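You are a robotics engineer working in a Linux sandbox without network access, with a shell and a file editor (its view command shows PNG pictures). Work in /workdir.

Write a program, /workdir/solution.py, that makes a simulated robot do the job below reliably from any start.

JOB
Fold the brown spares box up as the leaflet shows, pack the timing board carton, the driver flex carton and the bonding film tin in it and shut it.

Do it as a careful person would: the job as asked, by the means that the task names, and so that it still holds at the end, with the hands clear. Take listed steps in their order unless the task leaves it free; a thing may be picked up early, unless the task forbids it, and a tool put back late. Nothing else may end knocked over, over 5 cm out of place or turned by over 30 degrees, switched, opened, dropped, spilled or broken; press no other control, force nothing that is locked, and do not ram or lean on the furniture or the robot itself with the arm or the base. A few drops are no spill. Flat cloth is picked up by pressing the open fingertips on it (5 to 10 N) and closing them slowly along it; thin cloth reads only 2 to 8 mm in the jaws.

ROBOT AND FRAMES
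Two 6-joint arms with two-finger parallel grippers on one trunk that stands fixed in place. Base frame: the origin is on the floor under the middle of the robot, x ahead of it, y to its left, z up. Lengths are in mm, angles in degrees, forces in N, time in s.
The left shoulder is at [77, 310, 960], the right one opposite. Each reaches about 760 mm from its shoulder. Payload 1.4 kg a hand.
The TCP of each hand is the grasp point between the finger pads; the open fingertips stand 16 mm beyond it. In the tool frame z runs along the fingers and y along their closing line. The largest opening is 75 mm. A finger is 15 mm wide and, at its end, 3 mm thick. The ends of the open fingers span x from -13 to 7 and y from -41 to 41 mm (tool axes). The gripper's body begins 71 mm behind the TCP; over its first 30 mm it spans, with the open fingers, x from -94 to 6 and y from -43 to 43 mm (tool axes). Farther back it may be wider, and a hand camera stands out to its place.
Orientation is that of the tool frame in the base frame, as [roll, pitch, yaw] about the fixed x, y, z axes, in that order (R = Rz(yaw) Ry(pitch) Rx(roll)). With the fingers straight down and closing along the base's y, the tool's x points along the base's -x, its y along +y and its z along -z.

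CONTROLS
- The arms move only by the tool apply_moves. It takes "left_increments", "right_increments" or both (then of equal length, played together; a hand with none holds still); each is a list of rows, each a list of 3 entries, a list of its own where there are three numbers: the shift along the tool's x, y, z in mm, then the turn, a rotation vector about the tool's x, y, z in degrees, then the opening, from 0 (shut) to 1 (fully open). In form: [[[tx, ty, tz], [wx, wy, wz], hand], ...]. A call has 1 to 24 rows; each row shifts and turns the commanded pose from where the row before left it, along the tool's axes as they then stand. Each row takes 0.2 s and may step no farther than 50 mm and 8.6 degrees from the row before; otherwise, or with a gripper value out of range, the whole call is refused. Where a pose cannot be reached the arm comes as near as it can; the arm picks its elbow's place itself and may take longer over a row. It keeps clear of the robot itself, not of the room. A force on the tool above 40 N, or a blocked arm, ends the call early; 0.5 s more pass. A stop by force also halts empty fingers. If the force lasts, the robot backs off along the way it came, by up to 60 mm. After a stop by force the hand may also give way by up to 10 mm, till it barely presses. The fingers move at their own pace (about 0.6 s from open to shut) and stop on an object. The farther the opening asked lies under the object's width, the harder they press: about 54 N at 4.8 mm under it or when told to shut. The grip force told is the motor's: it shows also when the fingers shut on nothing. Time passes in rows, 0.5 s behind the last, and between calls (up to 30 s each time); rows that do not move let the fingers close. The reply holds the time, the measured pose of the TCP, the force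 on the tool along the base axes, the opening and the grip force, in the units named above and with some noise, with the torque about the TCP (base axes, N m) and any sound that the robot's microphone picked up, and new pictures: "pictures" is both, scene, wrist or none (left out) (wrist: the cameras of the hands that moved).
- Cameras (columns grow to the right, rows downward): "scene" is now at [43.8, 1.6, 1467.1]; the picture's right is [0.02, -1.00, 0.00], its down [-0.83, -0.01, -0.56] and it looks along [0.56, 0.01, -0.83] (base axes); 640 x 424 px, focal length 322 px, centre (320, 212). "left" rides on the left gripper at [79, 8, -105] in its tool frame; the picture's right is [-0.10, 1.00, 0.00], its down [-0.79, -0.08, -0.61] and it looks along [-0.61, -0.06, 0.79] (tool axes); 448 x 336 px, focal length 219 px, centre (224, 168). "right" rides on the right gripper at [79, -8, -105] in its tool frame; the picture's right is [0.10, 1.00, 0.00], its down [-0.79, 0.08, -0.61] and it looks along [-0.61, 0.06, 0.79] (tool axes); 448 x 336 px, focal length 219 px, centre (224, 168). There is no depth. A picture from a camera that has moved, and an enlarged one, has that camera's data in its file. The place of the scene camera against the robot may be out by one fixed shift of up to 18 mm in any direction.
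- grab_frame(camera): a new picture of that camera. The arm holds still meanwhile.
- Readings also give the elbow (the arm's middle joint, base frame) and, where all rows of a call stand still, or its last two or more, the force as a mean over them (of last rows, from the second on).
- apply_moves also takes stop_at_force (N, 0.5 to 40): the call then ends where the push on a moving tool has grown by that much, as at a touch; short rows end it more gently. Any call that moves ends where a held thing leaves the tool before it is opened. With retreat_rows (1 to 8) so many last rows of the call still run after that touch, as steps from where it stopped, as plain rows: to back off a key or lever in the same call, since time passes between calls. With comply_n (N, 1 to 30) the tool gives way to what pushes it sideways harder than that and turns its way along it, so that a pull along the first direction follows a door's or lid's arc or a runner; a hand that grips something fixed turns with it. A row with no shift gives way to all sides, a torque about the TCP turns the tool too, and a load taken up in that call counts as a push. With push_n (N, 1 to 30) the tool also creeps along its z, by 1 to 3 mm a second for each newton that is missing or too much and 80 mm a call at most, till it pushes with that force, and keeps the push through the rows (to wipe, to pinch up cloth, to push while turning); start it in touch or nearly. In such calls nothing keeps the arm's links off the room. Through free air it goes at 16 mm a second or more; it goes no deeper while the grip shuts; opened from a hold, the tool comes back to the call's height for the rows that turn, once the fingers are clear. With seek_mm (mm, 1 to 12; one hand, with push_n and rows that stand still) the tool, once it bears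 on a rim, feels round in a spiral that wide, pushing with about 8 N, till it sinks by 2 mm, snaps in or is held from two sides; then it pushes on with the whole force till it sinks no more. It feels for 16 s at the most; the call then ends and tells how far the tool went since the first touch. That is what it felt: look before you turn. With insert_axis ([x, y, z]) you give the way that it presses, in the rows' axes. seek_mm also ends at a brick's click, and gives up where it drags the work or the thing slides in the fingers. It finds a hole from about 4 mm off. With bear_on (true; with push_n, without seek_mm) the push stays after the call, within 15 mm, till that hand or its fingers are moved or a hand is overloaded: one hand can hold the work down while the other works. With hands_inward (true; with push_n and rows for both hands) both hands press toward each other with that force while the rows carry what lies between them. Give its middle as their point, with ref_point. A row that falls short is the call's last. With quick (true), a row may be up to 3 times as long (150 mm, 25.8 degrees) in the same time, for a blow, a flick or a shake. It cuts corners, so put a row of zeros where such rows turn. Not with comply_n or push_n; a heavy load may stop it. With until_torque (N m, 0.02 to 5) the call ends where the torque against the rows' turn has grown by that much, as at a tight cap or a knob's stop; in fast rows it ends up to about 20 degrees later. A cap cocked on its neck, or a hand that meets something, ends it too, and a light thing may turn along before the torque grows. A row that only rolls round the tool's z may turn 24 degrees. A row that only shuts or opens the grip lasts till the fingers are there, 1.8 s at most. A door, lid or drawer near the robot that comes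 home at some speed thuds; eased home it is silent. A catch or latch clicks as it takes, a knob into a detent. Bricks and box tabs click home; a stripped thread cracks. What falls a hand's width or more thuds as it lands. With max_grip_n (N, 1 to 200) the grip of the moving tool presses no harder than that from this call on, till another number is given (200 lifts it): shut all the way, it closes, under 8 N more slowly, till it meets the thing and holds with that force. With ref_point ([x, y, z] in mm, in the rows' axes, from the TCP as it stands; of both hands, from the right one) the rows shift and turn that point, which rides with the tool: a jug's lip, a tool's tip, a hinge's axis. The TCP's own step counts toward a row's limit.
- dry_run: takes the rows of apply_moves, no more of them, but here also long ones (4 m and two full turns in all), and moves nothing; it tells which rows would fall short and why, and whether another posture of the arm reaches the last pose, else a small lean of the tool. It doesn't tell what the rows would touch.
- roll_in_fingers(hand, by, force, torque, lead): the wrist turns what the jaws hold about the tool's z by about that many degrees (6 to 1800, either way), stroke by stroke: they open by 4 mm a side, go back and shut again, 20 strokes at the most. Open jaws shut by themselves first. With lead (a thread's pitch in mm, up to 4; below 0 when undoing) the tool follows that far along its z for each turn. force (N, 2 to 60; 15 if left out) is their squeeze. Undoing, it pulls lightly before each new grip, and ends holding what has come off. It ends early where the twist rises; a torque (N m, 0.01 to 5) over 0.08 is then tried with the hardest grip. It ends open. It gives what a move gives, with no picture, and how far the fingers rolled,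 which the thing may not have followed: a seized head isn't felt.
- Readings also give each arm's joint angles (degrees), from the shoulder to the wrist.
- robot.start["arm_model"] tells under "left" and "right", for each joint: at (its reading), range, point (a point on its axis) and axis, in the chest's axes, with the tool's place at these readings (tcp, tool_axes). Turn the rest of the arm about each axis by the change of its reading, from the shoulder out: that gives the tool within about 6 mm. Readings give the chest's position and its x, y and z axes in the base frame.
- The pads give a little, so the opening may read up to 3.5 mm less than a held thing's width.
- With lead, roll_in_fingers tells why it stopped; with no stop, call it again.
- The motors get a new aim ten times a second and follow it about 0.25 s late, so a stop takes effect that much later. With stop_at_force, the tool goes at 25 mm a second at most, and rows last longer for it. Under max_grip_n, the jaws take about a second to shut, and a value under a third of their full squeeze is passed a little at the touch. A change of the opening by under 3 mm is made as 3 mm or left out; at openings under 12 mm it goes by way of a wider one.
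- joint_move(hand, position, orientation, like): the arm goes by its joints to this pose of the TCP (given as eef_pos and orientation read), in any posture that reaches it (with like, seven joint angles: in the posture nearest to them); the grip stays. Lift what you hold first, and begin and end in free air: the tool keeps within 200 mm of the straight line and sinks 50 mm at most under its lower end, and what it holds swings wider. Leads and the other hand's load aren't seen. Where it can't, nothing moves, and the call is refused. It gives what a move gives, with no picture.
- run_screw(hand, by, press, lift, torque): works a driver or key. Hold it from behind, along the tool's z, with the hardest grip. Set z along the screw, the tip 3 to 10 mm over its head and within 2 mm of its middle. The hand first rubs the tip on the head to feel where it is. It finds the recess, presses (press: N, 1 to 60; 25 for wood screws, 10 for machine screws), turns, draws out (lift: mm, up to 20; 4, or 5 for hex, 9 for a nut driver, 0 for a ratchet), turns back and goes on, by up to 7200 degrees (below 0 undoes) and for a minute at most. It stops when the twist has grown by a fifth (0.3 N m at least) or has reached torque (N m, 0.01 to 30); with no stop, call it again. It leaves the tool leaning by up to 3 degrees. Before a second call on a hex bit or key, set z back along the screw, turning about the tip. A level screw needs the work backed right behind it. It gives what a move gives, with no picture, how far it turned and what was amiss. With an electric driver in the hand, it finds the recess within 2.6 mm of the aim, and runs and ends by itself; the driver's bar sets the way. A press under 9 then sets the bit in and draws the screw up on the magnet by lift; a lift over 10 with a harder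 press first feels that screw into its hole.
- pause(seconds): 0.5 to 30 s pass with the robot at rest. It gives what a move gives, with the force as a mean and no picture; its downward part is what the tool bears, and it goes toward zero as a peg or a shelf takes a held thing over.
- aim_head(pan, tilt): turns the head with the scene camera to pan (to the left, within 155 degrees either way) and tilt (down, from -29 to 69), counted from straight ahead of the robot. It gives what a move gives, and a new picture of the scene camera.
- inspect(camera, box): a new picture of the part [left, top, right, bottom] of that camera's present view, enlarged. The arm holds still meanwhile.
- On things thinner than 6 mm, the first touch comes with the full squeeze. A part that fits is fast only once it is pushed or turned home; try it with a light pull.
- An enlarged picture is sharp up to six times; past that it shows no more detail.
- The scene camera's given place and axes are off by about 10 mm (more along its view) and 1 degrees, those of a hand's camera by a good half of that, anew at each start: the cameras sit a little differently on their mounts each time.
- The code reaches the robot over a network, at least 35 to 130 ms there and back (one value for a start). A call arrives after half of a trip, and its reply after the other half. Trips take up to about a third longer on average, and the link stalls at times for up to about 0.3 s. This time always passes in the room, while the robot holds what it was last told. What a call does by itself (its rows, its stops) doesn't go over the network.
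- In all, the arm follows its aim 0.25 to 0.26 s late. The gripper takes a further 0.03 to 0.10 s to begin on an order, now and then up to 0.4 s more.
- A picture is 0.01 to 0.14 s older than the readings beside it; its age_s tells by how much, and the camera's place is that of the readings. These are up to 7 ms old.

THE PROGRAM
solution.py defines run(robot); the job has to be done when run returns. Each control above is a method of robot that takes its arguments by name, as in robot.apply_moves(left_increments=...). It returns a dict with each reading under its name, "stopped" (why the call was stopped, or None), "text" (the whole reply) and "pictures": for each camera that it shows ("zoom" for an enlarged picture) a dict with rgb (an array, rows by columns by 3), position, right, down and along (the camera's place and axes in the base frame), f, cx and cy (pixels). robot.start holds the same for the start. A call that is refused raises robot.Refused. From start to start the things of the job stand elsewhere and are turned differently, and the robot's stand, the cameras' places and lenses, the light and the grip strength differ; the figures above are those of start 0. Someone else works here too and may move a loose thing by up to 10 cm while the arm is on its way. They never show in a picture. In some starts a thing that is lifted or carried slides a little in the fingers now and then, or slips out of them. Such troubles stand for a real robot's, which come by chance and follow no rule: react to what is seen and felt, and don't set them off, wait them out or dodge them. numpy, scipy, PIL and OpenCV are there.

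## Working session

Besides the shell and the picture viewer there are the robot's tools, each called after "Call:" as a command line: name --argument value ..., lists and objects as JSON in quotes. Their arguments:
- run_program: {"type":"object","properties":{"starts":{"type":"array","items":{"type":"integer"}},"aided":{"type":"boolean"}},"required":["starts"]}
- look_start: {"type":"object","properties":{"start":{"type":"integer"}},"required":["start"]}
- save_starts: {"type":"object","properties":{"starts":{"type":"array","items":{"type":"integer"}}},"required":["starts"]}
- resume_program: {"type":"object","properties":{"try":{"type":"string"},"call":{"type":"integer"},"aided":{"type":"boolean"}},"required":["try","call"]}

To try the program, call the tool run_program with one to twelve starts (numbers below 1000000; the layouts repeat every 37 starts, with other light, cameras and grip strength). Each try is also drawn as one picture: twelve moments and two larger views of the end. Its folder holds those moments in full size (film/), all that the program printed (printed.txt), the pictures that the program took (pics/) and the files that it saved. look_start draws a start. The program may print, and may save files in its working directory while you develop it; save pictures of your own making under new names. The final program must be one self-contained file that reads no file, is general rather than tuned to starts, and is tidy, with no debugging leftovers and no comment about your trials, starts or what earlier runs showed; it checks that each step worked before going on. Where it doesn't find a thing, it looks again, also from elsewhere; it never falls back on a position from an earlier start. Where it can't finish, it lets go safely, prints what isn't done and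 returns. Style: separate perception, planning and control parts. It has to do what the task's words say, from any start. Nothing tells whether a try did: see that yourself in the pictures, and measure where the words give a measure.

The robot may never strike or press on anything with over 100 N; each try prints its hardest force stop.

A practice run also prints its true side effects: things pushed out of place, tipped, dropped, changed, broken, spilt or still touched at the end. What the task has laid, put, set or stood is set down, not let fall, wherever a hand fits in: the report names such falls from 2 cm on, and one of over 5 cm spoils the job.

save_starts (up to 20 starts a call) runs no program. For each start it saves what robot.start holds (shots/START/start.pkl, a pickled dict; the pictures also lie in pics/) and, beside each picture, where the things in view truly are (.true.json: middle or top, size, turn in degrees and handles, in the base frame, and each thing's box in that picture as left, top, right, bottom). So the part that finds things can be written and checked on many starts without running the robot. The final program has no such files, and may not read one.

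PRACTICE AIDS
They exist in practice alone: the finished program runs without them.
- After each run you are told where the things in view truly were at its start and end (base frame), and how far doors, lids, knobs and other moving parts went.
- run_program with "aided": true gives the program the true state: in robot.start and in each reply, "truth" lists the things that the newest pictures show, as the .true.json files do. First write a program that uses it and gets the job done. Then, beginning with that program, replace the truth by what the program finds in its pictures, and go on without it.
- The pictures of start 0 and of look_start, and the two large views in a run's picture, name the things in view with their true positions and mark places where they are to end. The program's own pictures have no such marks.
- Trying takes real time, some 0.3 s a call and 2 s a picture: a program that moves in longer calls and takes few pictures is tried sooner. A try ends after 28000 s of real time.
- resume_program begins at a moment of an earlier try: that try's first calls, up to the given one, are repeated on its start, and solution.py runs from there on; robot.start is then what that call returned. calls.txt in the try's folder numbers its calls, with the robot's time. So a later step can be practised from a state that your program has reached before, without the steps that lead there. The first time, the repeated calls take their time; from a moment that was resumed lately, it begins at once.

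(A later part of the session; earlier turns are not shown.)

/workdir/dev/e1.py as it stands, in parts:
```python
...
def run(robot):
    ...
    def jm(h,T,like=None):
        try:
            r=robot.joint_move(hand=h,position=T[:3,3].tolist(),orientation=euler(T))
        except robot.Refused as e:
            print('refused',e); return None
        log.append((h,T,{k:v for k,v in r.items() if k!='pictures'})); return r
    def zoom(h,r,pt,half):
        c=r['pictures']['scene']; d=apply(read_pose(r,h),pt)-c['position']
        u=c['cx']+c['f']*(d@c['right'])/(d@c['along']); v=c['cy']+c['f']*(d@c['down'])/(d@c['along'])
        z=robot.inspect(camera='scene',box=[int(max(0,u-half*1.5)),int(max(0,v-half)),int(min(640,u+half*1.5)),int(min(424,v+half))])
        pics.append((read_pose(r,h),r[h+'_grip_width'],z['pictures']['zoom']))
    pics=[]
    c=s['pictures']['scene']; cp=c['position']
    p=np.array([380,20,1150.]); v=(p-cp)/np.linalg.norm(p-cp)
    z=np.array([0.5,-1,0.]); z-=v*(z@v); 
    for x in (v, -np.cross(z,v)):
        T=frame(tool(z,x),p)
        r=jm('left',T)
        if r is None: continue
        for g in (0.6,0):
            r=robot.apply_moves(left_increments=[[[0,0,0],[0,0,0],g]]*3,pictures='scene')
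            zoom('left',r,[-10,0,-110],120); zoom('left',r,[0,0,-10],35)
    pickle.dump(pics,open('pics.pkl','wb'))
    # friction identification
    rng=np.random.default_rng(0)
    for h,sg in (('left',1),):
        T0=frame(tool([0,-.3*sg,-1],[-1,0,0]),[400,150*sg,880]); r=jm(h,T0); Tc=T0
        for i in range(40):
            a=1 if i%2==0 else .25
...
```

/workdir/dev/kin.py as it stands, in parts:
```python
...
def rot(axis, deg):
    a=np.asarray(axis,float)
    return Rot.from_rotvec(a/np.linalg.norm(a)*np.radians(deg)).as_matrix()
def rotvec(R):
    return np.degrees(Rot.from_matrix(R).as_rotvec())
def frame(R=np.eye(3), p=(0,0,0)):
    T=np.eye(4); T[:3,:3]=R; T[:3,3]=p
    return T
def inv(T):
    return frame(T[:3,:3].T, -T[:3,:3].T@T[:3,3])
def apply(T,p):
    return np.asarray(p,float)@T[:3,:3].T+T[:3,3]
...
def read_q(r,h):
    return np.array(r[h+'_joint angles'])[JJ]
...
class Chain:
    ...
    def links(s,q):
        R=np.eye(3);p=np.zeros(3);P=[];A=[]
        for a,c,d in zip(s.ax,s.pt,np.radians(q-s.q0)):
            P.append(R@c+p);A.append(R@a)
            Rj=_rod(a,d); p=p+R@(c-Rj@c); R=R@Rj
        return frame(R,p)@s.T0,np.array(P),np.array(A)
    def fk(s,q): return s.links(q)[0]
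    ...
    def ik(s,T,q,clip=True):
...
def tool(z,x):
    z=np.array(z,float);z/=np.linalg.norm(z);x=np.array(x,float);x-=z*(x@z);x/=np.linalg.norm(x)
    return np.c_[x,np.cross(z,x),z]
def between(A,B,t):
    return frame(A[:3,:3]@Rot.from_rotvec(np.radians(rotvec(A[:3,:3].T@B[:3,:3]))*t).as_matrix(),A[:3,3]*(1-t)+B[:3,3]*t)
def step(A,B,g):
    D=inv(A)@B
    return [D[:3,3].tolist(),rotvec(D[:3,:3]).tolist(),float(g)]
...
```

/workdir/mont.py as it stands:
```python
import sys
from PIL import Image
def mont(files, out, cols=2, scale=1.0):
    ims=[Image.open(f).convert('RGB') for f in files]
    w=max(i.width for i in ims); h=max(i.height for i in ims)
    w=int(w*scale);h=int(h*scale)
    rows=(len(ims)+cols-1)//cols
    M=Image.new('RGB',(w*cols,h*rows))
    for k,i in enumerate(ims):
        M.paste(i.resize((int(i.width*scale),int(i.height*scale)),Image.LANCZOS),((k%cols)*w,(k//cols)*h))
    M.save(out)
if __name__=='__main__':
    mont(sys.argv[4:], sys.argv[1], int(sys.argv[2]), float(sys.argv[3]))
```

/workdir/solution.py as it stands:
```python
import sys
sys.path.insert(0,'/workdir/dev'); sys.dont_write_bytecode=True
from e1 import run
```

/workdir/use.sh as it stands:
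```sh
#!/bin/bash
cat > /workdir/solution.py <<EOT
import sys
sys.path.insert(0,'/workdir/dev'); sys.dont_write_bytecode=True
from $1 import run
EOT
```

View /workdir/tmp/a.png

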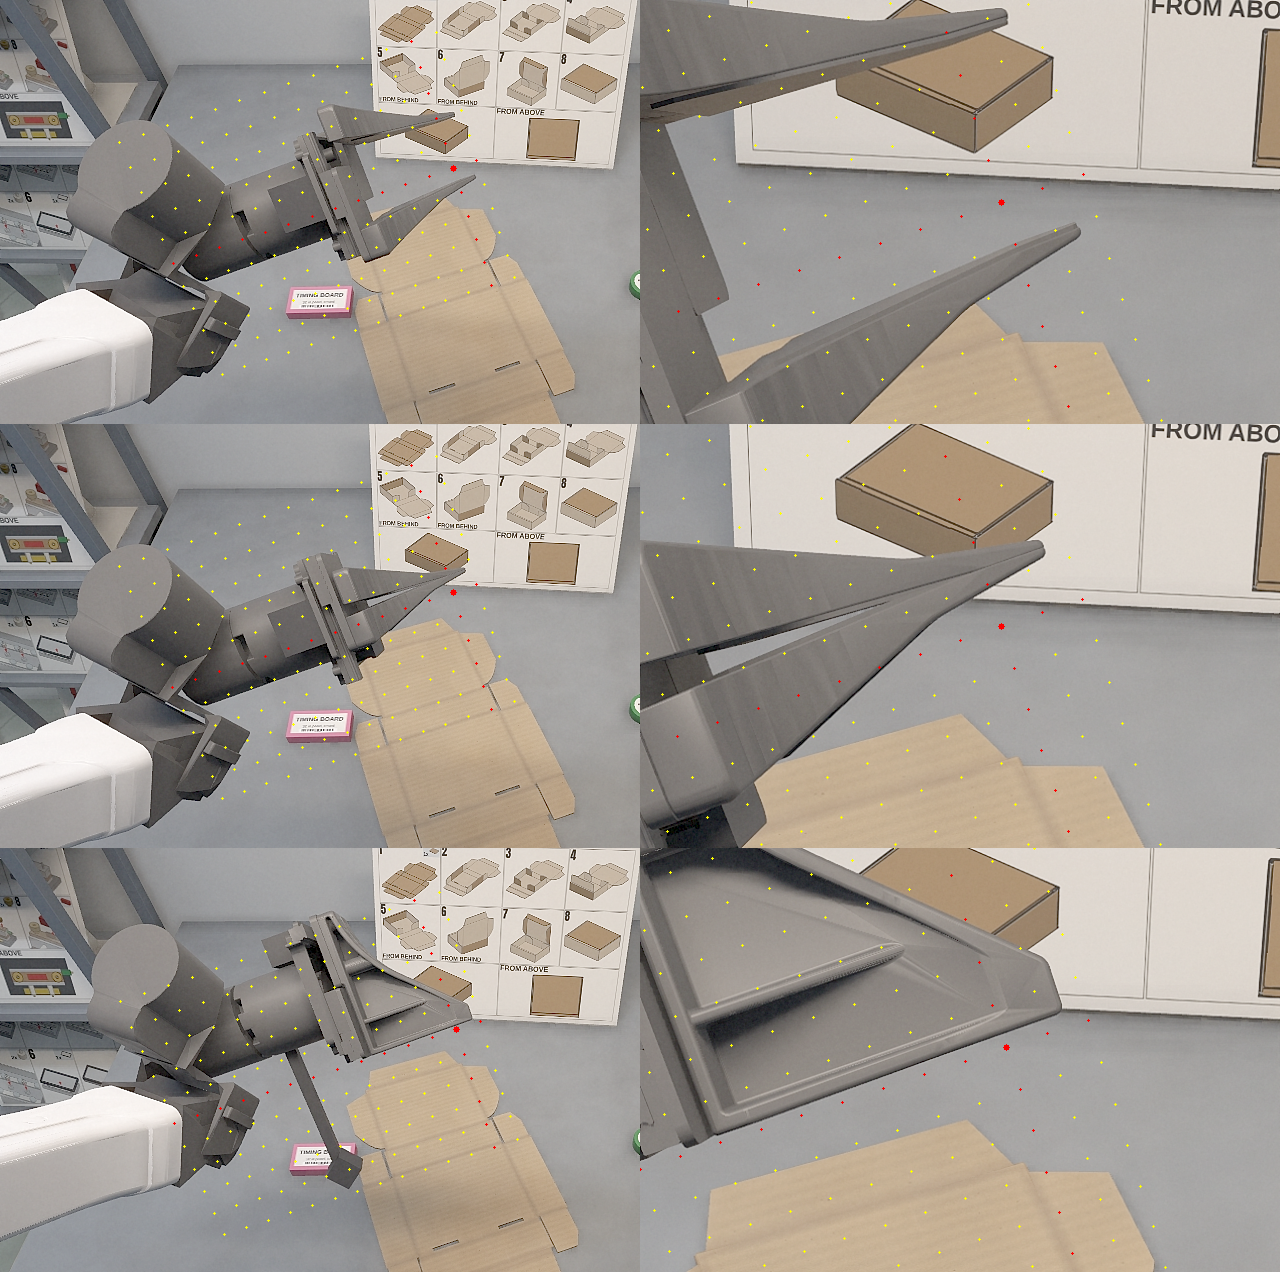

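```bash
cd /workdir && cat > dev/mot.py <<'EOF'
import numpy as np, pickle, os
from kin import *
np.set_printoptions(precision=1,suppress=True,linewidth=200)
LAG=np.array([0.3,0.95,0.6,0.6,0.6,0.42])
SIDES=('left','right')
class Arm:
    def __init__(s,start,h):
        s.h=h; s.chain=Chain(start,h); s.q=read_q(start,h); s.goal=s.q.copy(); s.cmd=s.q.copy()
        s.lead=np.zeros(6); s.grip=start[h+'_grip_width']; s.lag=LAG.copy()
    @property
    def T(s): return s.chain.fk(s.q)
    @property
    def aim(s): return s.chain.fk(s.goal)
    def line(s,poses,v=20,w=5):
        A=s.aim;q=s.goal;out=[]
        for B in poses:
            n=int(max(1,np.ceil(np.linalg.norm(B[:3,3]-A[:3,3])/v),np.ceil(np.linalg.norm(rotvec(A[:3,:3].T@B[:3,:3]))/w)))
            for k in range(1,n+1):
                q,e=s.chain.ik(between(A,B,k/n),q)
                if e>1: raise RuntimeError(f'{s.h} unreachable {B[:3,3]} {q} {e}')
                out.append(q)
            A=B
        return out
    def swing(s,q1,v=30,w=6.5):
        n=1
        while True:
            qs=[s.goal+(q1-s.goal)*k/n for k in range(n+1)];Ts=[s.chain.fk(q) for q in qs]
            if all(np.linalg.norm(a[:3,3]-b[:3,3])<v and np.linalg.norm(rotvec(a[:3,:3].T@b[:3,:3]))<w for a,b in zip(Ts,Ts[1:])): return qs[1:]
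            n+=max(1,n//4)
    def row(s,q,comp=True):
        if comp: s.lead=np.clip(s.lead+(q-s.goal)*6,-s.lag,s.lag)
        c=np.clip(q+s.lead,s.chain.lim[:,0]+.1,s.chain.lim[:,1]-.1)
        r=step(s.chain.fk(s.cmd),s.chain.fk(c),s.grip/75); s.cmd=c; s.goal=np.array(q)
        return r
class Rig:
    def __init__(s,robot):
        s.robot=robot; s.r=robot.start; s.n=0
        s.arm={h:Arm(robot.start,h) for h in SIDES}; s.truth={}; s.note(robot.start)
    def note(s,r):
        for t in r.get('truth',None) or []: s.truth[t['name'].replace('brown spares box ','')]=t
        if 'left_joint angles' in r:
            s.r=r
            for h in SIDES: s.arm[h].q=read_q(r,h)
        return r
    def call(s,name,**k):
        s.n+=1
        return s.note(getattr(s.robot,name)(**k))
    def play(s,pictures=None,comp=True,**paths):
        n=max(len(p) for p in paths.values())
        for i in range(0,n,24):
            rows={h+'_increments':[s.arm[h].row(p[min(k,len(p)-1)],comp) for k in range(i,min(n,i+24))] for h,p in paths.items()}
            if pictures and i+24>=n: rows['pictures']=pictures
            r=s.call('apply_moves',**rows)
            extra=[f'{k}: {v}' for k,v in r.items() if k not in ('text','stopped','truth','pictures','clock') and not k.startswith(('left_','right_','chest','head','left joints','right joints'))]
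            if r['stopped'] or extra: print('  !!',s.n,r['stopped'],extra)
        return r
    def move(s,h,poses,v=20,w=5,pictures=None,comp=True):
        if isinstance(poses,np.ndarray): poses=[poses]
        return s.play(pictures,comp,**{h:s.arm[h].line(poses,v,w)})
    def grip(s,h,w,pictures=None):
        s.arm[h].grip=w; return s.play(pictures,**{h:[s.arm[h].goal]})
    def settle(s,*hs,tol=0.8,n=4):
        for i in range(n):
            todo={}
            for h in hs:
                a=s.arm[h]; D=inv(a.aim)@a.T
                if np.linalg.norm(D[:3,3])<tol: continue
                e=a.goal-a.q; now=a.cmd-a.q
                same=(np.sign(e)==np.sign(now))&(np.abs(now)>0.5*a.lag)
                a.lead=np.where(np.abs(e)<0.07,a.lead,np.where(same,now,np.sign(e)*a.lag))
                todo[h]=[a.goal]
            if not todo: break
            s.play(**todo)
    def err(s,h):
        a=s.arm[h]; return a.T[:3,3]-a.aim[:3,3]
    def force(s,h): return np.array(s.r[h+'_contact_force'])
    def box(s):
        t=s.truth['brown spares box']; return frame(rot([0,0,1],t['yaw']),[t['centre'][0],t['centre'][1],740.])
    def angles(s):
        return {k:t['now'] for k,t in s.truth.items() if 'now' in t and abs(t['now'])>0.5}
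    def save(s,name):
        d={k:v for k,v in s.__dict__.items() if k!='robot'}
        pickle.dump(d,open(f'{name}.pkl','wb')); print('saved',name,'at call',s.n)
    @classmethod
    def load(c,robot,path):
        s=c.__new__(c); s.__dict__.update(pickle.load(open(path,'rb'))); s.robot=robot; return s
def at(R,p,pt=(0.5,0,16)):
    """tool pose with orientation R whose point pt lies at p"""
    return frame(R,np.array(p,float)-R@np.array(pt,float))
EOF
cat > dev/e2.py <<'EOF'
from mot import *
def run(robot):
    g=Rig(robot); B=g.box(); L,Rr=g.arm['left'],g.arm['right']
    def lean(a): return rot([0,1,0],-a)@tool([0,0,-1],[0,-1,0])   # a>0: fingers point to +X
    Rr.grip=0; L.grip=25
    g.move('left',B@at(lean(35),[-160,0,80]))
    g.move('right',B@at(lean(-30),[20,0,60]));print(g.err('right'));g.settle('right');print(g.err('right'))
    g.move('right',B@at(lean(-30),[20,0,-12]),v=6);print('press',g.err('right'),g.force('right'))
    tip=(0.5,12.5*np.sign((lean(35).T@[-1,0,0])[1]),16)
    P=lambda p,a=35:B@at(lean(a),p,tip)
    g.move('left',P([-150,0,20]));print(g.err('left'));g.settle('left');print(g.err('left'))
    g.move('left',P([-150,0,-10]),v=4);print('touch',g.err('left'),g.force('left'))
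    z0=apply(inv(B)@L.T,tip)[2];print('z0',z0)
    def rep(t): print(t,apply(inv(B)@L.T,tip),g.force('left'),g.angles(),g.truth['brown spares box']['centre'])
    g.move('left',P([-150,0,z0-3]),v=4);rep('')
    for x in (-140,-130,-120,-112):
        g.move('left',P([x,0,z0-3]),v=3,pictures='wrist');rep(x)
    g.save('s1')
    for z in (2,6,12,20,30):
        g.move('left',P([-112,0,z0+z]),v=3,pictures='wrist');rep(z)
    g.save('s2')
EOF
./use.sh e2
```

```text
(no output)
```

Call:
run_program --starts '[12]' --aided true

```text
start 12: the program ran to its end; ended at 35 s after 24 calls; force stops 0; side effects: spares is still touched; picture: runs/007_start12/film.png
truly, at the start (base frame, mm): brown spares box middle [407.0, 56.0, 741.0], turned -94.0 degrees; timing board carton middle [461.0, 271.0, 749.0], turned -92.0 degrees; brown spares box inside top [408.0, 56.0, 743.0], turned -94.0 degrees; driver flex carton middle [341.0, -255.0, 749.0], turned -70.0 degrees; bonding film tin middle [511.0, -257.0, 749.0], turned -98.0 degrees; brown spares box front wall middle [315.0, 63.0, 741.0], turned to -0.0 degrees (shut 90.0, open 0.0); brown spares box wall top middle [289.0, 65.0, 741.0], turned to -0.0 degrees (shut 90.0, open 0.0); brown spares box inner wall middle [264.0, 66.0, 741.0], turned to 0.0 degrees (shut 90.0, open 0.0); brown spares box left front ear middle [321.0, 172.0, 741.0], turned to -0.0 degrees (shut 90.0, open 0.0); brown spares box left side middle [415.0, 165.0, 741.0], turned to 0.0 degrees (shut 90.0, open 0.0); brown spares box right front ear middle [304.0, -46.0, 741.0], turned to -0.0 degrees (shut 90.0, open 0.0); brown spares box right side middle [398.0, -53.0, 741.0], turned to 0.0 degrees (shut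 90.0, open 0.0); brown spares box back wall middle [498.0, 49.0, 741.0], turned to -0.0 degrees (shut 90.0, open 0.0); brown spares box left back ear middle [506.0, 158.0, 741.0], turned to 0.0 degrees (shut 90.0, open 0.0); brown spares box right back ear middle [489.0, -60.0, 741.0], turned to 0.0 degrees (shut 90.0, open 0.0); brown spares box lid middle [584.0, 43.0, 741.0], turned to 0.0 degrees (shut 90.0, open 0.0)
truly, at the end (base frame, mm): brown spares box middle [409.0, 61.0, 741.0], turned -94.0 degrees; timing board carton middle [461.0, 271.0, 749.0], turned -92.0 degrees; brown spares box inside top [411.0, 61.0, 743.0], turned -94.0 degrees; driver flex carton middle [341.0, -255.0, 749.0], turned -70.0 degrees; brown spares box left side middle [417.0, 170.0, 741.0], turned to 0.0 degrees (shut 90.0, open 0.0); brown spares box right side middle [402.0, -48.0, 742.0], turned to 0.1 degrees (shut 90.0, open 0.0); brown spares box back wall middle [501.0, 55.0, 741.0], turned to 0.0 degrees (shut 90.0, open 0.0); brown spares box front wall middle [318.0, 68.0, 742.0], turned to 0.0 degrees (shut 90.0, open 0.0); brown spares box left back ear middle [508.0, 164.0, 742.0], turned to 0.0 degrees (shut 90.0, open 0.0); brown spares box left front ear middle [323.0, 177.0, 742.0], turned to 0.0 degrees (shut 90.0, open 0.0); brown spares box right back ear middle [493.0, -54.0, 742.0], turned to 0.0 degrees (shut 90.0, open 0.0); brown spares box right front ear middle [308.0, -41.0, 742.0], turned to -0.0 degrees (shut 90.0, open 0.0); brown spares box wall top middle [292.0, 69.0, 742.0], turned to -0.0 degrees (shut 90.0, open 0.0); brown spares box inner wall middle [266.0, 71.0, 742.0], turned to -0.0 degrees (shut 90.0, open 0.0); brown spares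 box lid middle [587.0, 49.0, 742.0], turned to -0.0 degrees (shut 90.0, open 0.0); brown spares box left lid wing middle [597.0, 147.0, 742.0], turned to 0.0 degrees (shut 90.0, open 0.0)
truly, parts that move: brown spares box front wall turns from 90 (shut) to 0 (open) degrees: -0 at the start, -0 to -0 on the way, 0 at the end; brown spares box wall top turns from 90 (shut) to 0 (open) degrees: -0 at the start, -0 to -0 on the way, -0 at the end; brown spares box inner wall turns from 90 (shut) to 0 (open) degrees: 0 at the start, 0 to 0 on the way, -0 at the end; brown spares box left front ear turns from 90 (shut) to 0 (open) degrees: -0 at the start, -0 to -0 on the way, 0 at the end; brown spares box left side turns from 90 (shut) to 0 (open) degrees: 0 at the start, 0 to 0 on the way, 0 at the end; brown spares box right front ear turns from 90 (shut) to 0 (open) degrees: -0 at the start, -0 to -0 on the way, -0 at the end; brown spares box right side turns from 90 (shut) to 0 (open) degrees: 0 at the start, 0 to 0.1 on the way, 0.1 at the end; brown spares box back wall turns from 90 (shut) to 0 (open) degrees: -0 at the start, -0 to -0 on the way, 0 at the end
[-1.1 -0.2 -1.9]
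[-0.3  1.4  0.2]
press [-0.2  4.8 21.3] [-2.2 -3.6  8.2]
[-1.4 -1.  -2.1]
[ 0.4 -1.2 -1.7]
touch [-0.6 -2.  10.6] [-1.8  2.2  7.3]
z0 0.5715620974630724
 [-147.8   -0.9    1.3] [ 0.5  0.8 -0.1] {} [409.0, 61.0, 741.0]
-140 [-142.5    2.     1.3] [2.1 2.4 0.6] {} [409.0, 61.0, 741.0]
-130 [-134.5    3.9    1.1] [-1.   3.2  0.9] {} [409.0, 61.0, 741.0]
-120 [-133.3    4.     1.6] [1.4 5.4 2.4] {} [409.0, 61.0, 741.0]
-112 [-133.2    4.1    1.3] [1.6 7.4 5.7] {} [409.0, 61.0, 741.0]
saved s1 at call 19
2 [-133.2    3.4    1.5] [1.2 6.6 2. ] {} [409.0, 61.0, 741.0]
6 [-132.8    3.2    1.7] [-0.9  7.1 -0.2] {} [409.0, 61.0, 741.0]
12 [-114.6    1.4    9.8] [-0.6 -0.5 -1. ] {} [409.0, 61.0, 741.0]
20 [-114.1    0.7   19. ] [ 0.7  0.2 -1. ] {} [409.0, 61.0, 741.0]
30 [-114.2    0.4   29.2] [-0.2  0.  -2.2] {} [409.0, 61.0, 741.0]
saved s2 at call 24
```

```bash
cd /workdir && ls runs/007_start12/pics | grep png | tr '\n' ' '; P=runs/007_start12; python3 mont.py tmp/a.png 3 1 $P/pics/003_left.png $P/pics/006_left.png $P/film/10*.png
```

```text
000_left.png 000_right.png 000_scene.png 019_left.png 020_left.png 021_left.png 023_left.png 024_left.png 025_left.png 026_left.png 027_left.png 029_left.png Traceback (most recent call last):
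  File "/workdir/mont.py", line 13, in <module>
    mont(sys.argv[4:], sys.argv[1], int(sys.argv[2]), float(sys.argv[3]))
    ~~~~^^^^^^^^^^^^^^^^^^^^^^^^^^^^^^^^^^^^^^^^^^^^^^^^^^^^^^^^^^^^^^^^^
  File "/workdir/mont.py", line 4, in mont
    ims=[Image.open(f).convert('RGB') for f in files]
         ~~~~~~~~~~^^^
    fp = builtins.open(filename, "rb")
FileNotFoundError: [Errno 2] No such file or directory: 'runs/007_start12/pics/003_left.png'
```

View /workdir/tmp/a.png

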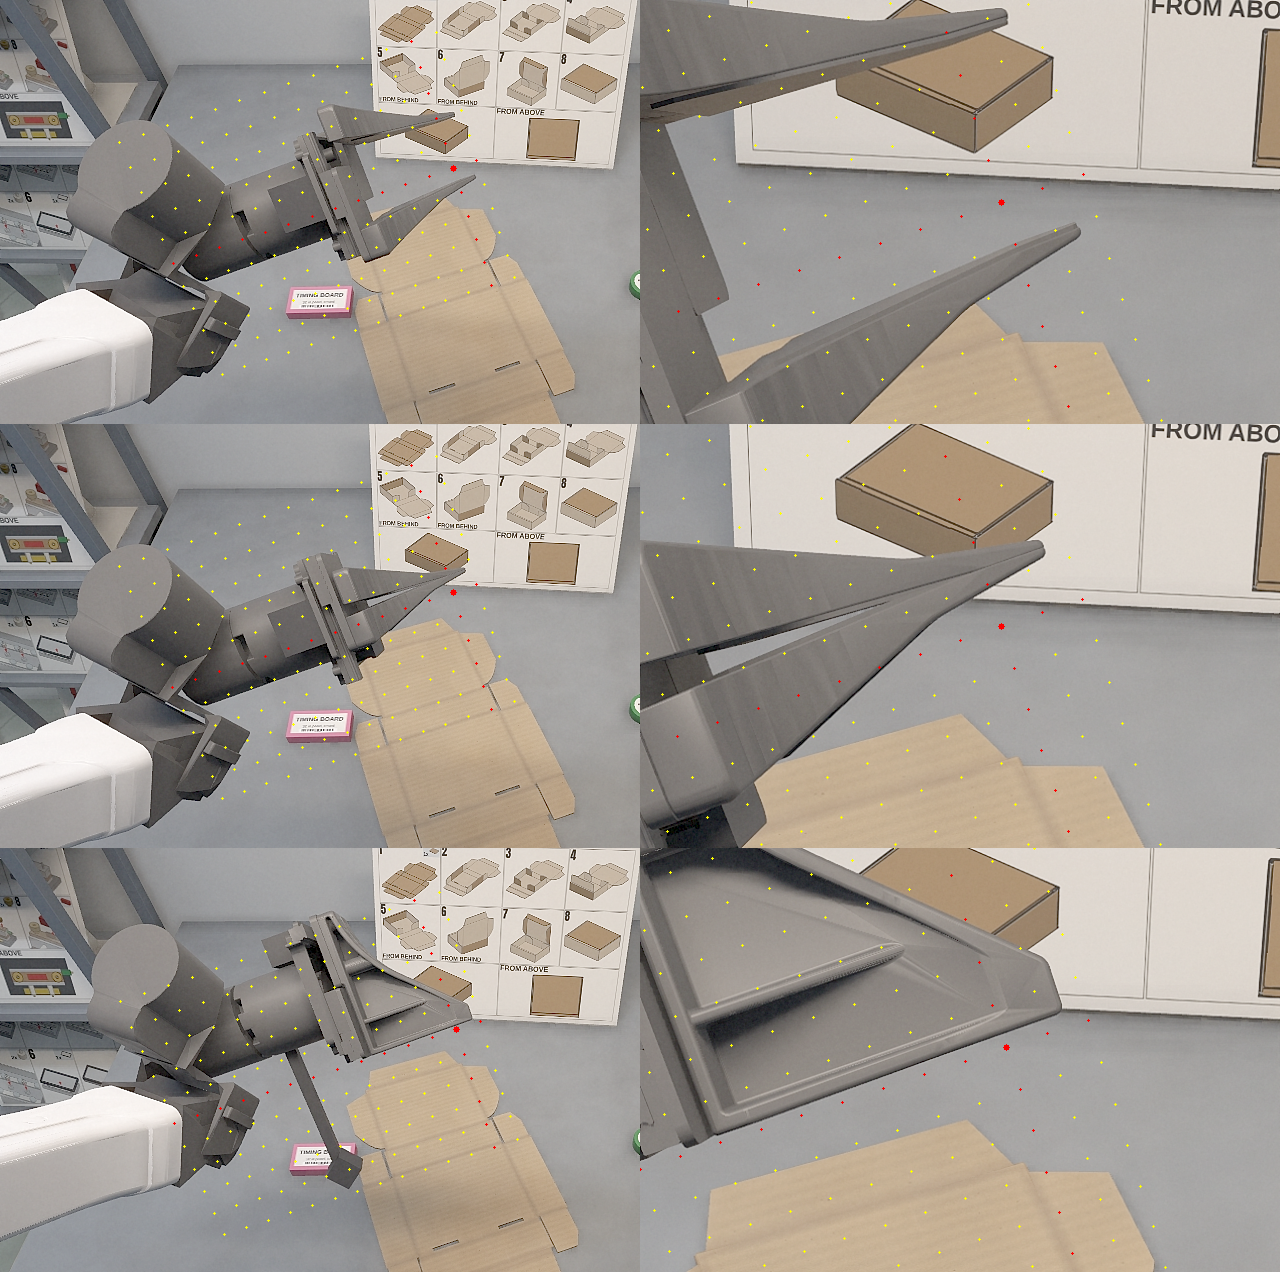

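```bash
cd /workdir && tail -3 runs/007_start12/calls.txt; P=runs/007_start12; python3 mont.py tmp/a.png 3 1 $P/pics/023_left.png $P/pics/026_left.png $P/film/10*.png
```

```text
22 32.8 s apply_moves
23 34.0 s apply_moves
24 35.4 s apply_moves
```

View /workdir/tmp/a.png

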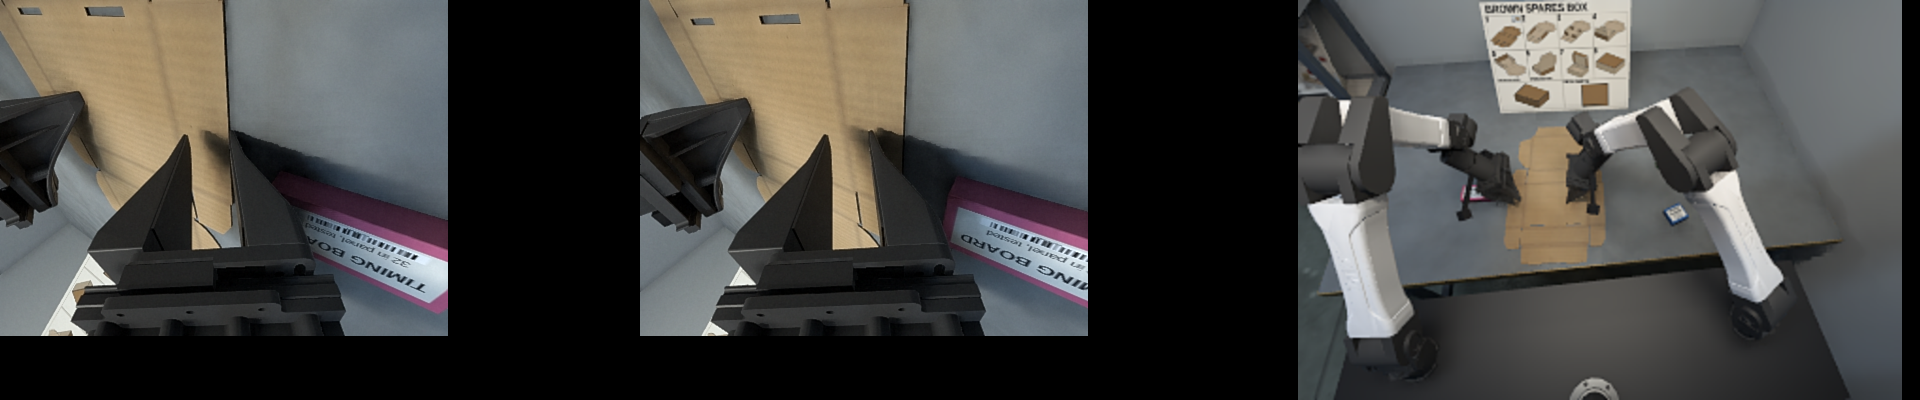

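```bash
cd /workdir && cat > dev/e3.py <<'EOF'
from mot import *
def run(robot):
    g=Rig.load(robot,'../007_start12/s2.pkl'); B=g.box(); L,Rr=g.arm['left'],g.arm['right']
    def lean(a): return rot([0,1,0],-a)@tool([0,0,-1],[0,-1,0])   # a>0: fingers point to +X
    tip=(0.5,12.5*np.sign((lean(35).T@[-1,0,0])[1]),16)
    for a,push in ((20,20),(8,20),(50,20)):
        P=lambda p:B@at(lean(a),p,tip)
        g.move('left',[P([-140,0,25])])
        g.move('left',P([-140,0,-10]),v=4)
        z0=apply(inv(B)@L.T,tip)[2];print('lean',a,'z0',z0)
        def rep(t): print(t,apply(inv(B)@L.T,tip),g.force('left'),g.angles())
        g.move('left',[P([-140,0,z0-3]),P([-128+push,0,z0-3])],v=3,pictures='wrist');rep('in')
        g.call('inspect',camera='left',box=[190,100,280,170])
        for z in (3,6,8,10,12,15,20):
            g.move('left',P([-128+push,0,z0+z]),v=1);rep(z)
        g.call('grab_frame',camera='left');rep('end')
        if g.angles(): g.save('s1'); break
EOF
./use.sh e3
```

```text
(no output)
```

Call:
resume_program --try "runs/007_start12" --call 24 --aided true

```text
start 12: the program ran to its end; ended at 71 s after 24 calls; force stops 0; side effects: spares is still touched; picture: runs/008_start12/film.png
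truly, at the start (base frame, mm): brown spares box middle [407.0, 56.0, 741.0], turned -94.0 degrees; timing board carton middle [461.0, 271.0, 749.0], turned -92.0 degrees; brown spares box inside top [408.0, 56.0, 743.0], turned -94.0 degrees; driver flex carton middle [341.0, -255.0, 749.0], turned -70.0 degrees; bonding film tin middle [511.0, -257.0, 749.0], turned -98.0 degrees; brown spares box front wall middle [315.0, 63.0, 741.0], turned to -0.0 degrees (shut 90.0, open 0.0); brown spares box wall top middle [289.0, 65.0, 741.0], turned to -0.0 degrees (shut 90.0, open 0.0); brown spares box inner wall middle [264.0, 66.0, 741.0], turned to 0.0 degrees (shut 90.0, open 0.0); brown spares box left front ear middle [321.0, 172.0, 741.0], turned to -0.0 degrees (shut 90.0, open 0.0); brown spares box left side middle [415.0, 165.0, 741.0], turned to 0.0 degrees (shut 90.0, open 0.0); brown spares box right front ear middle [304.0, -46.0, 741.0], turned to -0.0 degrees (shut 90.0, open 0.0); brown spares box right side middle [398.0, -53.0, 741.0], turned to 0.0 degrees (shut 90.0, open 0.0); brown spares box back wall middle [498.0, 49.0, 741.0], turned to -0.0 degrees (shut 90.0, open 0.0); brown spares box left back ear middle [506.0, 158.0, 741.0], turned to 0.0 degrees (shut 90.0, open 0.0); brown spares box right back ear middle [489.0, -60.0, 741.0], turned to 0.0 degrees (shut 90.0, open 0.0); brown spares box lid middle [584.0, 43.0, 741.0], turned to 0.0 degrees (shut 90.0, open 0.0)
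truly, at the end (base frame, mm): brown spares box middle [409.0, 62.0, 741.0], turned -94.0 degrees; timing board carton middle [461.0, 271.0, 749.0], turned -92.0 degrees; brown spares box inside top [411.0, 62.0, 743.0], turned -94.0 degrees; driver flex carton middle [341.0, -255.0, 749.0], turned -70.0 degrees; brown spares box left side middle [417.0, 171.0, 742.0], turned to 0.8 degrees (shut 90.0, open 0.0); brown spares box right side middle [402.0, -47.0, 742.0], turned to 0.1 degrees (shut 90.0, open 0.0); brown spares box left back ear middle [508.0, 164.0, 742.0], turned to 0.0 degrees (shut 90.0, open 0.0); brown spares box back wall middle [501.0, 56.0, 741.0], turned to 0.0 degrees (shut 90.0, open 0.0); brown spares box left front ear middle [323.0, 177.0, 742.0], turned to 0.0 degrees (shut 90.0, open 0.0); brown spares box front wall middle [318.0, 68.0, 742.0], turned to 0.0 degrees (shut 90.0, open 0.0); brown spares box right back ear middle [493.0, -53.0, 742.0], turned to 0.0 degrees (shut 90.0, open 0.0); brown spares box right front ear middle [308.0, -40.0, 742.0], turned to -0.0 degrees (shut 90.0, open 0.0); brown spares box wall top middle [292.0, 70.0, 742.0], turned to -0.0 degrees (shut 90.0, open 0.0); brown spares box inner wall middle [267.0, 72.0, 742.0], turned to -0.0 degrees (shut 90.0, open 0.0); brown spares box lid middle [587.0, 50.0, 742.0], turned to -0.0 degrees (shut 90.0, open 0.0); brown spares box left lid wing middle [597.0, 148.0, 742.0], turned to 0.0 degrees (shut 90.0, open 0.0)
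truly, parts that move: brown spares box front wall turns from 90 (shut) to 0 (open) degrees: -0 at the start, -0 to -0 on the way, 0 at the end; brown spares box wall top turns from 90 (shut) to 0 (open) degrees: -0 at the start, -0 to -0 on the way, -0 at the end; brown spares box inner wall turns from 90 (shut) to 0 (open) degrees: 0 at the start, 0 to 0 on the way, -0 at the end; brown spares box left front ear turns from 90 (shut) to 0 (open) degrees: -0 at the start, -0 to -0 on the way, 0 at the end; brown spares box left side turns from 90 (shut) to 0 (open) degrees: 0 at the start, 0 to 6.4 on the way, 0.8 at the end; brown spares box right front ear turns from 90 (shut) to 0 (open) degrees: -0 at the start, -0 to -0 on the way, -0 at the end; brown spares box right side turns from 90 (shut) to 0 (open) degrees: 0 at the start, 0 to 0.1 on the way, 0.1 at the end; brown spares box back wall turns from 90 (shut) to 0 (open) degrees: -0 at the start, -0 to -0 on the way, 0 at the end
lean 20 z0 0.23612021758067314
in [-129.2    3.5    0.3] [0.  5.5 6.8] {}
3 [-129.2    3.3    1.4] [-1.3  4.5 -1.2] {'left side': 1.0}
6 [-129.4    4.3    2.6] [-0.8  3.7 -0.7] {'left side': 1.6}
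8 [-129.4    3.7    2.4] [ 1.   5.1 -1.8] {'left side': 1.6}
10 [-129.4    4.     2.7] [ 0.1  4.2 -1.3] {'left side': 2.0}
12 [-129.7    3.5    5. ] [ 0.   3.2 -1.8] {'left side': 4.7}
15 [-129.7    3.5    6.5] [ 0.5  4.5 -1.6] {'left side': 6.4}
20 [-113.1    2.4   18.1] [ 1.9 -1.  -1.3] {}
end [-113.1    2.4   18.1] [ 1.9 -1.  -1.3] {}
lean 8 z0 -0.6212718228986276
in [-130.6    1.1    1.2] [-0.4  6.1  5.6] {}
3 [-130.5    1.6    2.1] [ 1.3  4.1 -0.2] {}
6 [-130.9    1.3    2.2] [-0.3  4.7 -0.8] {'left side': 0.6}
8 [-130.2    1.     3.5] [ 0.5  4.3 -1.9] {'left side': 2.2}
10 [-130.4    1.3    4.8] [ 0.5  4.6 -2.2] {'left side': 3.8}
12 [-115.3   -2.1    8.1] [ 0.1 -0.5 -0.5] {'left side': 0.8}
15 [-113.4    1.1   12.5] [-0.2  0.  -0.5] {'left side': 0.8}
20 [-112.7    1.9   17.5] [ 0.2 -0.1 -1.2] {'left side': 0.8}
end [-112.7    1.9   17.5] [ 0.2 -0.1 -1.2] {'left side': 0.8}
saved s1 at call 48
```

```bash
cd /workdir && cat > dev/e4.py <<'EOF'
from mot import *
def run(robot):
    g=Rig(robot); L=g.arm['left']; L.grip=0; D=[]
    rng=np.random.default_rng(1)
    for p,R in (([330,330,0],tool([0,0,-1],[-1,0,0])),([330,380,0],tool([0,-.5,-1],[-1,0,0])),([560,380,0],tool([0.5,0,-1],[0,-1,0])),([350,380,0],tool([0.3,0.3,-1],[-1,.5,0]))):
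        p=np.array(p,float)
        g.move('left',[at(L.aim[:3,:3],np.r_[L.aim[:2,3],830]),at(R,p+[0,0,800])]); g.move('left',at(R,p+[0,0,725]),v=6)
        for i in range(9):
            d=np.r_[rng.uniform(-14,14,2),rng.uniform(705,725)]
            qs=L.line([at(R,p+d)],v=6); r=g.play(left=qs+[qs[-1]]*3)
            D.append((L.cmd.copy(),L.q.copy(),L.lead.copy(),np.array(r.get('left_mean force',r['left_contact_force'])),np.array(r['left_moment']),L.chain.jac(L.q)[1]))
    pickle.dump(D,open('d.pkl','wb'))
    X=np.array([c-q for c,q,*_ in D]); 
    Y=np.array([-(J[:3].T*180/np.pi/1000)@F-J[3:].T@M for c,q,l,F,M,J in D])
    for j in range(6):
        A=np.c_[np.radians(X[:,j]),np.sign(X[:,j])]; k=np.linalg.lstsq(A,Y[:,j],rcond=None)[0]
        print(j,'kp',k[0].round(1),'fric',k[1].round(2),'rms',(A@k-Y[:,j]).std().round(2),'range',X[:,j].min().round(1),X[:,j].max().round(1))
EOF
./use.sh e4
```

```text
(no output)
```

Call:
run_program --starts '[12]' --aided true

```text
start 12: the program ran to its end; ended at 101 s after 45 calls; force stops 1, the hardest at 45 N; side effects: none; picture: runs/009_start12/film.png
truly, at the start (base frame, mm): brown spares box middle [407.0, 56.0, 741.0], turned -94.0 degrees; timing board carton middle [461.0, 271.0, 749.0], turned -92.0 degrees; brown spares box inside top [408.0, 56.0, 743.0], turned -94.0 degrees; driver flex carton middle [341.0, -255.0, 749.0], turned -70.0 degrees; bonding film tin middle [511.0, -257.0, 749.0], turned -98.0 degrees; brown spares box front wall middle [315.0, 63.0, 741.0], turned to -0.0 degrees (shut 90.0, open 0.0); brown spares box wall top middle [289.0, 65.0, 741.0], turned to -0.0 degrees (shut 90.0, open 0.0); brown spares box inner wall middle [264.0, 66.0, 741.0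], turned to 0.0 degrees (shut 90.0, open 0.0); brown spares box left front ear middle [321.0, 172.0, 741.0], turned to -0.0 degrees (shut 90.0, open 0.0); brown spares box left side middle [415.0, 165.0, 741.0], turned to 0.0 degrees (shut 90.0, open 0.0); brown spares box right front ear middle [304.0, -46.0, 741.0], turned to -0.0 degrees (shut 90.0, open 0.0); brown spares box right side middle [398.0, -53.0, 741.0], turned to 0.0 degrees (shut 90.0, open 0.0); brown spares box back wall middle [498.0, 49.0, 741.0], turned to -0.0 degrees (shut 90.0, open 0.0); brown spares box left back ear middle [506.0, 158.0, 741.0], turned to 0.0 degrees (shut 90.0, open 0.0); brown spares box right back ear middle [489.0, -60.0, 741.0], turned to 0.0 degrees (shut 90.0, open 0.0); brown spares box lid middle [584.0, 43.0, 741.0], turned to 0.0 degrees (shut 90.0, open 0.0)
truly, at the end (base frame, mm): brown spares box middle [407.0, 56.0, 741.0], turned -94.0 degrees; timing board carton middle [461.0, 271.0, 749.0], turned -92.0 degrees; brown spares box inside top [408.0, 56.0, 743.0], turned -94.0 degrees; driver flex carton middle [341.0, -255.0, 749.0], turned -70.0 degrees; bonding film tin middle [511.0, -257.0, 749.0], turned -98.0 degrees; brown spares box left front ear middle [321.0, 172.0, 741.0], turned to -0.0 degrees (shut 90.0, open 0.0); brown spares box left side middle [415.0, 165.0, 741.0], turned to 0.0 degrees (shut 90.0, open 0.0); brown spares box left back ear middle [506.0, 158.0, 741.0], turned to 0.0 degrees (shut 90.0, open 0.0); brown spares box front wall middle [315.0, 63.0, 741.0], turned to -0.0 degrees (shut 90.0, open 0.0); brown spares box wall top middle [289.0, 65.0, 741.0], turned to -0.0 degrees (shut 90.0, open 0.0); brown spares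 box inner wall middle [264.0, 66.0, 741.0], turned to 0.0 degrees (shut 90.0, open 0.0); brown spares box left lid wing middle [594.0, 141.0, 741.0], turned to 0.0 degrees (shut 90.0, open 0.0); brown spares box back wall middle [498.0, 49.0, 741.0], turned to -0.0 degrees (shut 90.0, open 0.0); brown spares box lid middle [584.0, 43.0, 741.0], turned to 0.0 degrees (shut 90.0, open 0.0); brown spares box right front ear middle [304.0, -46.0, 741.0], turned to -0.0 degrees (shut 90.0, open 0.0); brown spares box right side middle [398.0, -53.0, 741.0], turned to 0.0 degrees (shut 90.0, open 0.0)
truly, parts that move: brown spares box front wall turns from 90 (shut) to 0 (open) degrees: -0 at the start, -0 to -0 on the way, -0 at the end; brown spares box wall top turns from 90 (shut) to 0 (open) degrees: -0 at the start, -0 to -0 on the way, -0 at the end; brown spares box inner wall turns from 90 (shut) to 0 (open) degrees: 0 at the start, 0 to 0 on the way, 0 at the end; brown spares box left front ear turns from 90 (shut) to 0 (open) degrees: -0 at the start, -0 to -0 on the way, -0 at the end; brown spares box left side turns from 90 (shut) to 0 (open) degrees: 0 at the start, 0 to 0 on the way, 0 at the end; brown spares box right front ear turns from 90 (shut) to 0 (open) degrees: -0 at the start, -0 to -0 on the way, -0 at the end; brown spares box right side turns from 90 (shut) to 0 (open) degrees: 0 at the start, 0 to 0 on the way, 0 at the end; brown spares box back wall turns from 90 (shut) to 0 (open) degrees: -0 at the start, -0 to -0 on the way, -0 at the end
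  !! 37 stopped in row 4 (left hand): the force on the tool passed its limit at 45 N (the readings are from after the stop); the commanded pose is now the measured one ['stops so far: 1, the hardest at 45 N', 'stopped in row 4 (left hand): the force on the tool passed its limit at 45 N (the readings are from after the stop); the commanded pose is now the measured one']
  !! 38 None ['stops so far: 1, the hardest at 45 N']
  !! 39 None ['stops so far: 1, the hardest at 45 N']
  !! 40 None ['stops so far: 1, the hardest at 45 N']
  !! 41 None ['stops so far: 1, the hardest at 45 N']
  !! 42 None ['stops so far: 1, the hardest at 45 N']
  !! 43 None ['stops so far: 1, the hardest at 45 N']
  !! 44 None ['stops so far: 1, the hardest at 45 N']
  !! 45 None ['stops so far: 1, the hardest at 45 N']
0 kp -0.3 fric 0.55 rms 0.56 range -3.4 2.0
1 kp -8.7 fric 3.23 rms 1.99 range -0.4 7.1
2 kp 2.1 fric 0.9 rms 0.89 range -1.1 2.9
3 kp 2.2 fric 0.49 rms 0.7 range -10.0 2.5
4 kp 1.5 fric 0.21 rms 0.24 range -4.6 3.9
5 kp 1.2 fric 0.05 rms 0.09 range -2.4 1.5
```

```bash
cd /workdir && cat > dev/t3.py <<'EOF'
import pickle,numpy as np
np.set_printoptions(precision=2,suppress=True,linewidth=200)
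D=pickle.load(open('../runs/009_start12/d.pkl','rb'))[:27]
X=np.array([c-q for c,q,*_ in D]); 
Y=np.array([-(J[:3].T*180/np.pi/1000)@F-J[3:].T@M for c,q,l,F,M,J in D])
for j in range(6):
    A=np.c_[np.radians(X[:,j]),np.sign(X[:,j])]; k=np.linalg.lstsq(A,Y[:,j],rcond=None)[0]
    print(j,'kp',k[0].round(1),'fric',k[1].round(2),'rms',(A@k-Y[:,j]).std().round(2),'range',X[:,j].min().round(1),X[:,j].max().round(1))
for d,x,y in list(zip(D,X,Y))[::2]: print(x,y,d[3],d[4])
EOF
cd dev; python3 t3.py
```

```text
0 kp 68.6 fric -0.16 rms 0.21 range -1.1 2.0
1 kp 54.0 fric 0.87 rms 0.89 range -0.4 5.4
2 kp 67.3 fric 0.01 rms 0.3 range -1.1 2.4
3 kp 14.7 fric -0.2 rms 0.35 range -9.2 2.5
4 kp 11.5 fric 0.02 rms 0.17 range -1.9 3.9
5 kp 5.2 fric 0.02 rms 0.08 range -2.1 1.5
[-1.11  5.4   1.57 -9.22  2.2  -1.44] [-0.84  6.7   2.   -2.22  0.49 -0.17] [-2.56 -3.35 29.05] [ 0.    0.01 -0.02]
[-0.25  2.44  1.76 -6.65 -0.8  -0.58] [-0.23  4.27  2.03 -0.73  0.01  0.02] [ 0.31 -0.66 16.28] [-0.01 -0.11 -0.04]
[-0.64  5.06  1.68 -6.69  1.7  -1.06] [-0.71  6.02  2.22 -1.68  0.38 -0.15] [-1.19 -2.79 25.62] [0.  0.1 0. ]
[-0.27  2.08  2.32 -3.45 -1.5  -0.19] [-0.15  3.98  2.65 -0.13 -0.05 -0.01] [ 2.38 -0.35 14.38] [-0.01  0.11  0.02]
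[-0.73  3.79  0.99 -8.04  0.6  -0.95] [-0.58  4.62  0.96 -1.86  0.28 -0.09] [-2.95 -2.42 20.31] [-0.01 -0.14 -0.02]
[ 1.52  3.9   1.06 -5.83 -1.39  0.36] [ 2.04  4.27  1.28 -1.49 -0.39 -0.06] [-3.75  6.22 16.43] [ 0.01 -0.11  0.04]
[ 0.11  2.61  1.98 -4.41  2.81 -1.76] [ 0.45  4.45  2.83 -0.41  0.6  -0.22] [ 3.33  2.84 14.31] [-0.04  0.11 -0.02]
[ 1.68  3.03  0.6  -4.2  -0.4   0.09] [ 1.82  3.66  1.21 -1.18 -0.29 -0.03] [-2.99  5.59 13.73] [-0.01 -0.14  0.05]
[-0.43  2.    1.61 -3.15  3.53 -2.05] [ 0.06  3.26  2.   -0.37  0.65 -0.2 ] [ 2.8   1.17 10.48] [-0.05  0.04  0.  ]
[ 1.12  0.52  0.97 -0.77  0.59  0.7 ] [ 1.43  2.49  0.89  0.15 -0.13 -0.02] [-2.96  2.4   6.25] [0.03 0.01 0.02]
[ 1.38  1.23  0.8  -1.55  0.44  0.62] [ 1.55  2.83  0.88  0.08 -0.14 -0.01] [-3.78  2.5   7.33] [0.05 0.03 0.03]
[ 0.54  0.36  0.94 -1.06  2.67  0.68] [ 0.33  1.76  0.92  0.27  0.15 -0.05] [-0.56  0.61  3.92] [ 0.    0.02 -0.01]
[ 0.51  1.85 -0.56 -0.75  0.67  0.4 ] [ 0.13  0.55 -0.03 -0.16  0.08  0.03] [-1.39  0.09  1.78] [-0.02  0.05 -0.03]
[ 0.45  3.49 -0.58 -3.65  1.64  0.21] [ 0.38  3.23 -0.68 -1.22  0.55  0.15] [-9.97 -1.11 11.08] [0.09 0.04 0.08]
```

```bash
cd /workdir && python3 - <<'EOF'
s=open('dev/mot.py').read()
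s=s.replace("SIDES=(","KP=np.radians([80,80,80,10,10,10.])*1000\nSIDES=(")
s=s.replace("s.lag=LAG.copy()","s.lag=LAG.copy(); s.push=np.zeros(3); s.want=np.zeros(3); s.pt=np.array([0.5,0,16.])")
s=s.replace("""        if comp: s.lead=np.clip(s.lead+(q-s.goal)*6,-s.lag,s.lag)
        c=np.clip(q+s.lead,""","""        if len(q)==9: q,s.want=q[:6],q[6:]
        d=s.want-s.push; s.push=s.push+d*min(1,2.0/max(np.linalg.norm(d),1e-9))
        if comp: s.lead=np.clip(s.lead+(q-s.goal)*6,-s.lag,s.lag)
        T,P,A=s.chain.links(q); ff=np.cross(A,apply(T,s.pt)-P)@s.push/KP
        c=np.clip(q+s.lead+ff,""")
s=s.replace("""            if r['stopped'] or extra: print('  !!',s.n,r['stopped'],extra)""","""            extra=[e for e in extra if not e.startswith('stops so far')]
            if r['stopped'] or extra: print('  !!',s.n,r['stopped'],[e for e in extra if not e.startswith('stopped')])
            if r['stopped'] and 'measured one' in r['stopped']:
                for h in paths:
                    a=s.arm[h]; a.cmd=a.q.copy(); a.goal=a.q.copy(); a.lead*=0; a.push=np.zeros(3); a.want=np.zeros(3)
                return r""")
s=s.replace("    def err(s,h):","""    def press(s,**F):
        n=1
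        for h,f in F.items():
            a=s.arm[h]; a.want=np.array(f,float); n=max(n,int(np.ceil(np.linalg.norm(a.want-a.push)/2)))
        return s.play(**{h:[s.arm[h].goal]*n for h in F})
    def err(s,h):""")
open('dev/mot.py','w').write(s)
EOF
cat > dev/e5.py <<'EOF'
from mot import *
def lean(a): return rot([0,1,0],-a)@tool([0,0,-1],[0,-1,0])   # a>0: fingers point to +X
def run(robot):
    g=Rig(robot); B=g.box(); L,Rr=g.arm['left'],g.arm['right']; Rb=B[:3,:3]
    Rr.grip=0; L.grip=25
    tip=np.array((0.5,12.5*np.sign((lean(35).T@[-1,0,0])[1]),16)); L.pt=tip
    g.play(left=L.line([B@at(lean(15),[-150,0,60],tip)]),right=Rr.line([B@at(lean(-20),[20,0,60])]))
    g.move('right',B@at(lean(-20),[20,0,0]),v=6); g.press(right=[0,0,-20]);print('press',g.err('right'),g.force('right'))
    g.move('left',B@at(lean(15),[-142,0,-4],tip),v=6,pictures='wrist');B=g.box()
    z0=apply(inv(B)@L.T,tip)[2];print('z0',z0)
    def rep(t): print(t,apply(inv(B)@L.T,tip),Rb.T@g.force('left'),g.angles(),g.truth['brown spares box']['centre'])
    g.move('left',B@at(lean(15),[-126,0,z0-2],tip),v=3);rep('')
    g.press(left=Rb@[10,0,-1],right=Rb@[-5,0,-20]);rep('')
    x0=apply(inv(B)@L.T,tip)[0]
    g.save('s1')
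    for th in (0,4,8,12,16,20,30):
        c,s=np.cos(np.radians(th)),np.sin(np.radians(th))
        L.want=Rb@np.array([c,0,-s])*10
        g.move('left',B@at(lean(15),[x0+45*(1-c),0,z0+45*s],tip),v=1.5);rep(th)
    g.save('s2')
    L.want=np.zeros(3)
    g.move('left',B@at(lean(15),[x0-10,0,z0+45*s],tip),v=1.5,pictures='wrist');rep('off')
EOF
./use.sh e5
```

```text
(no output)
```

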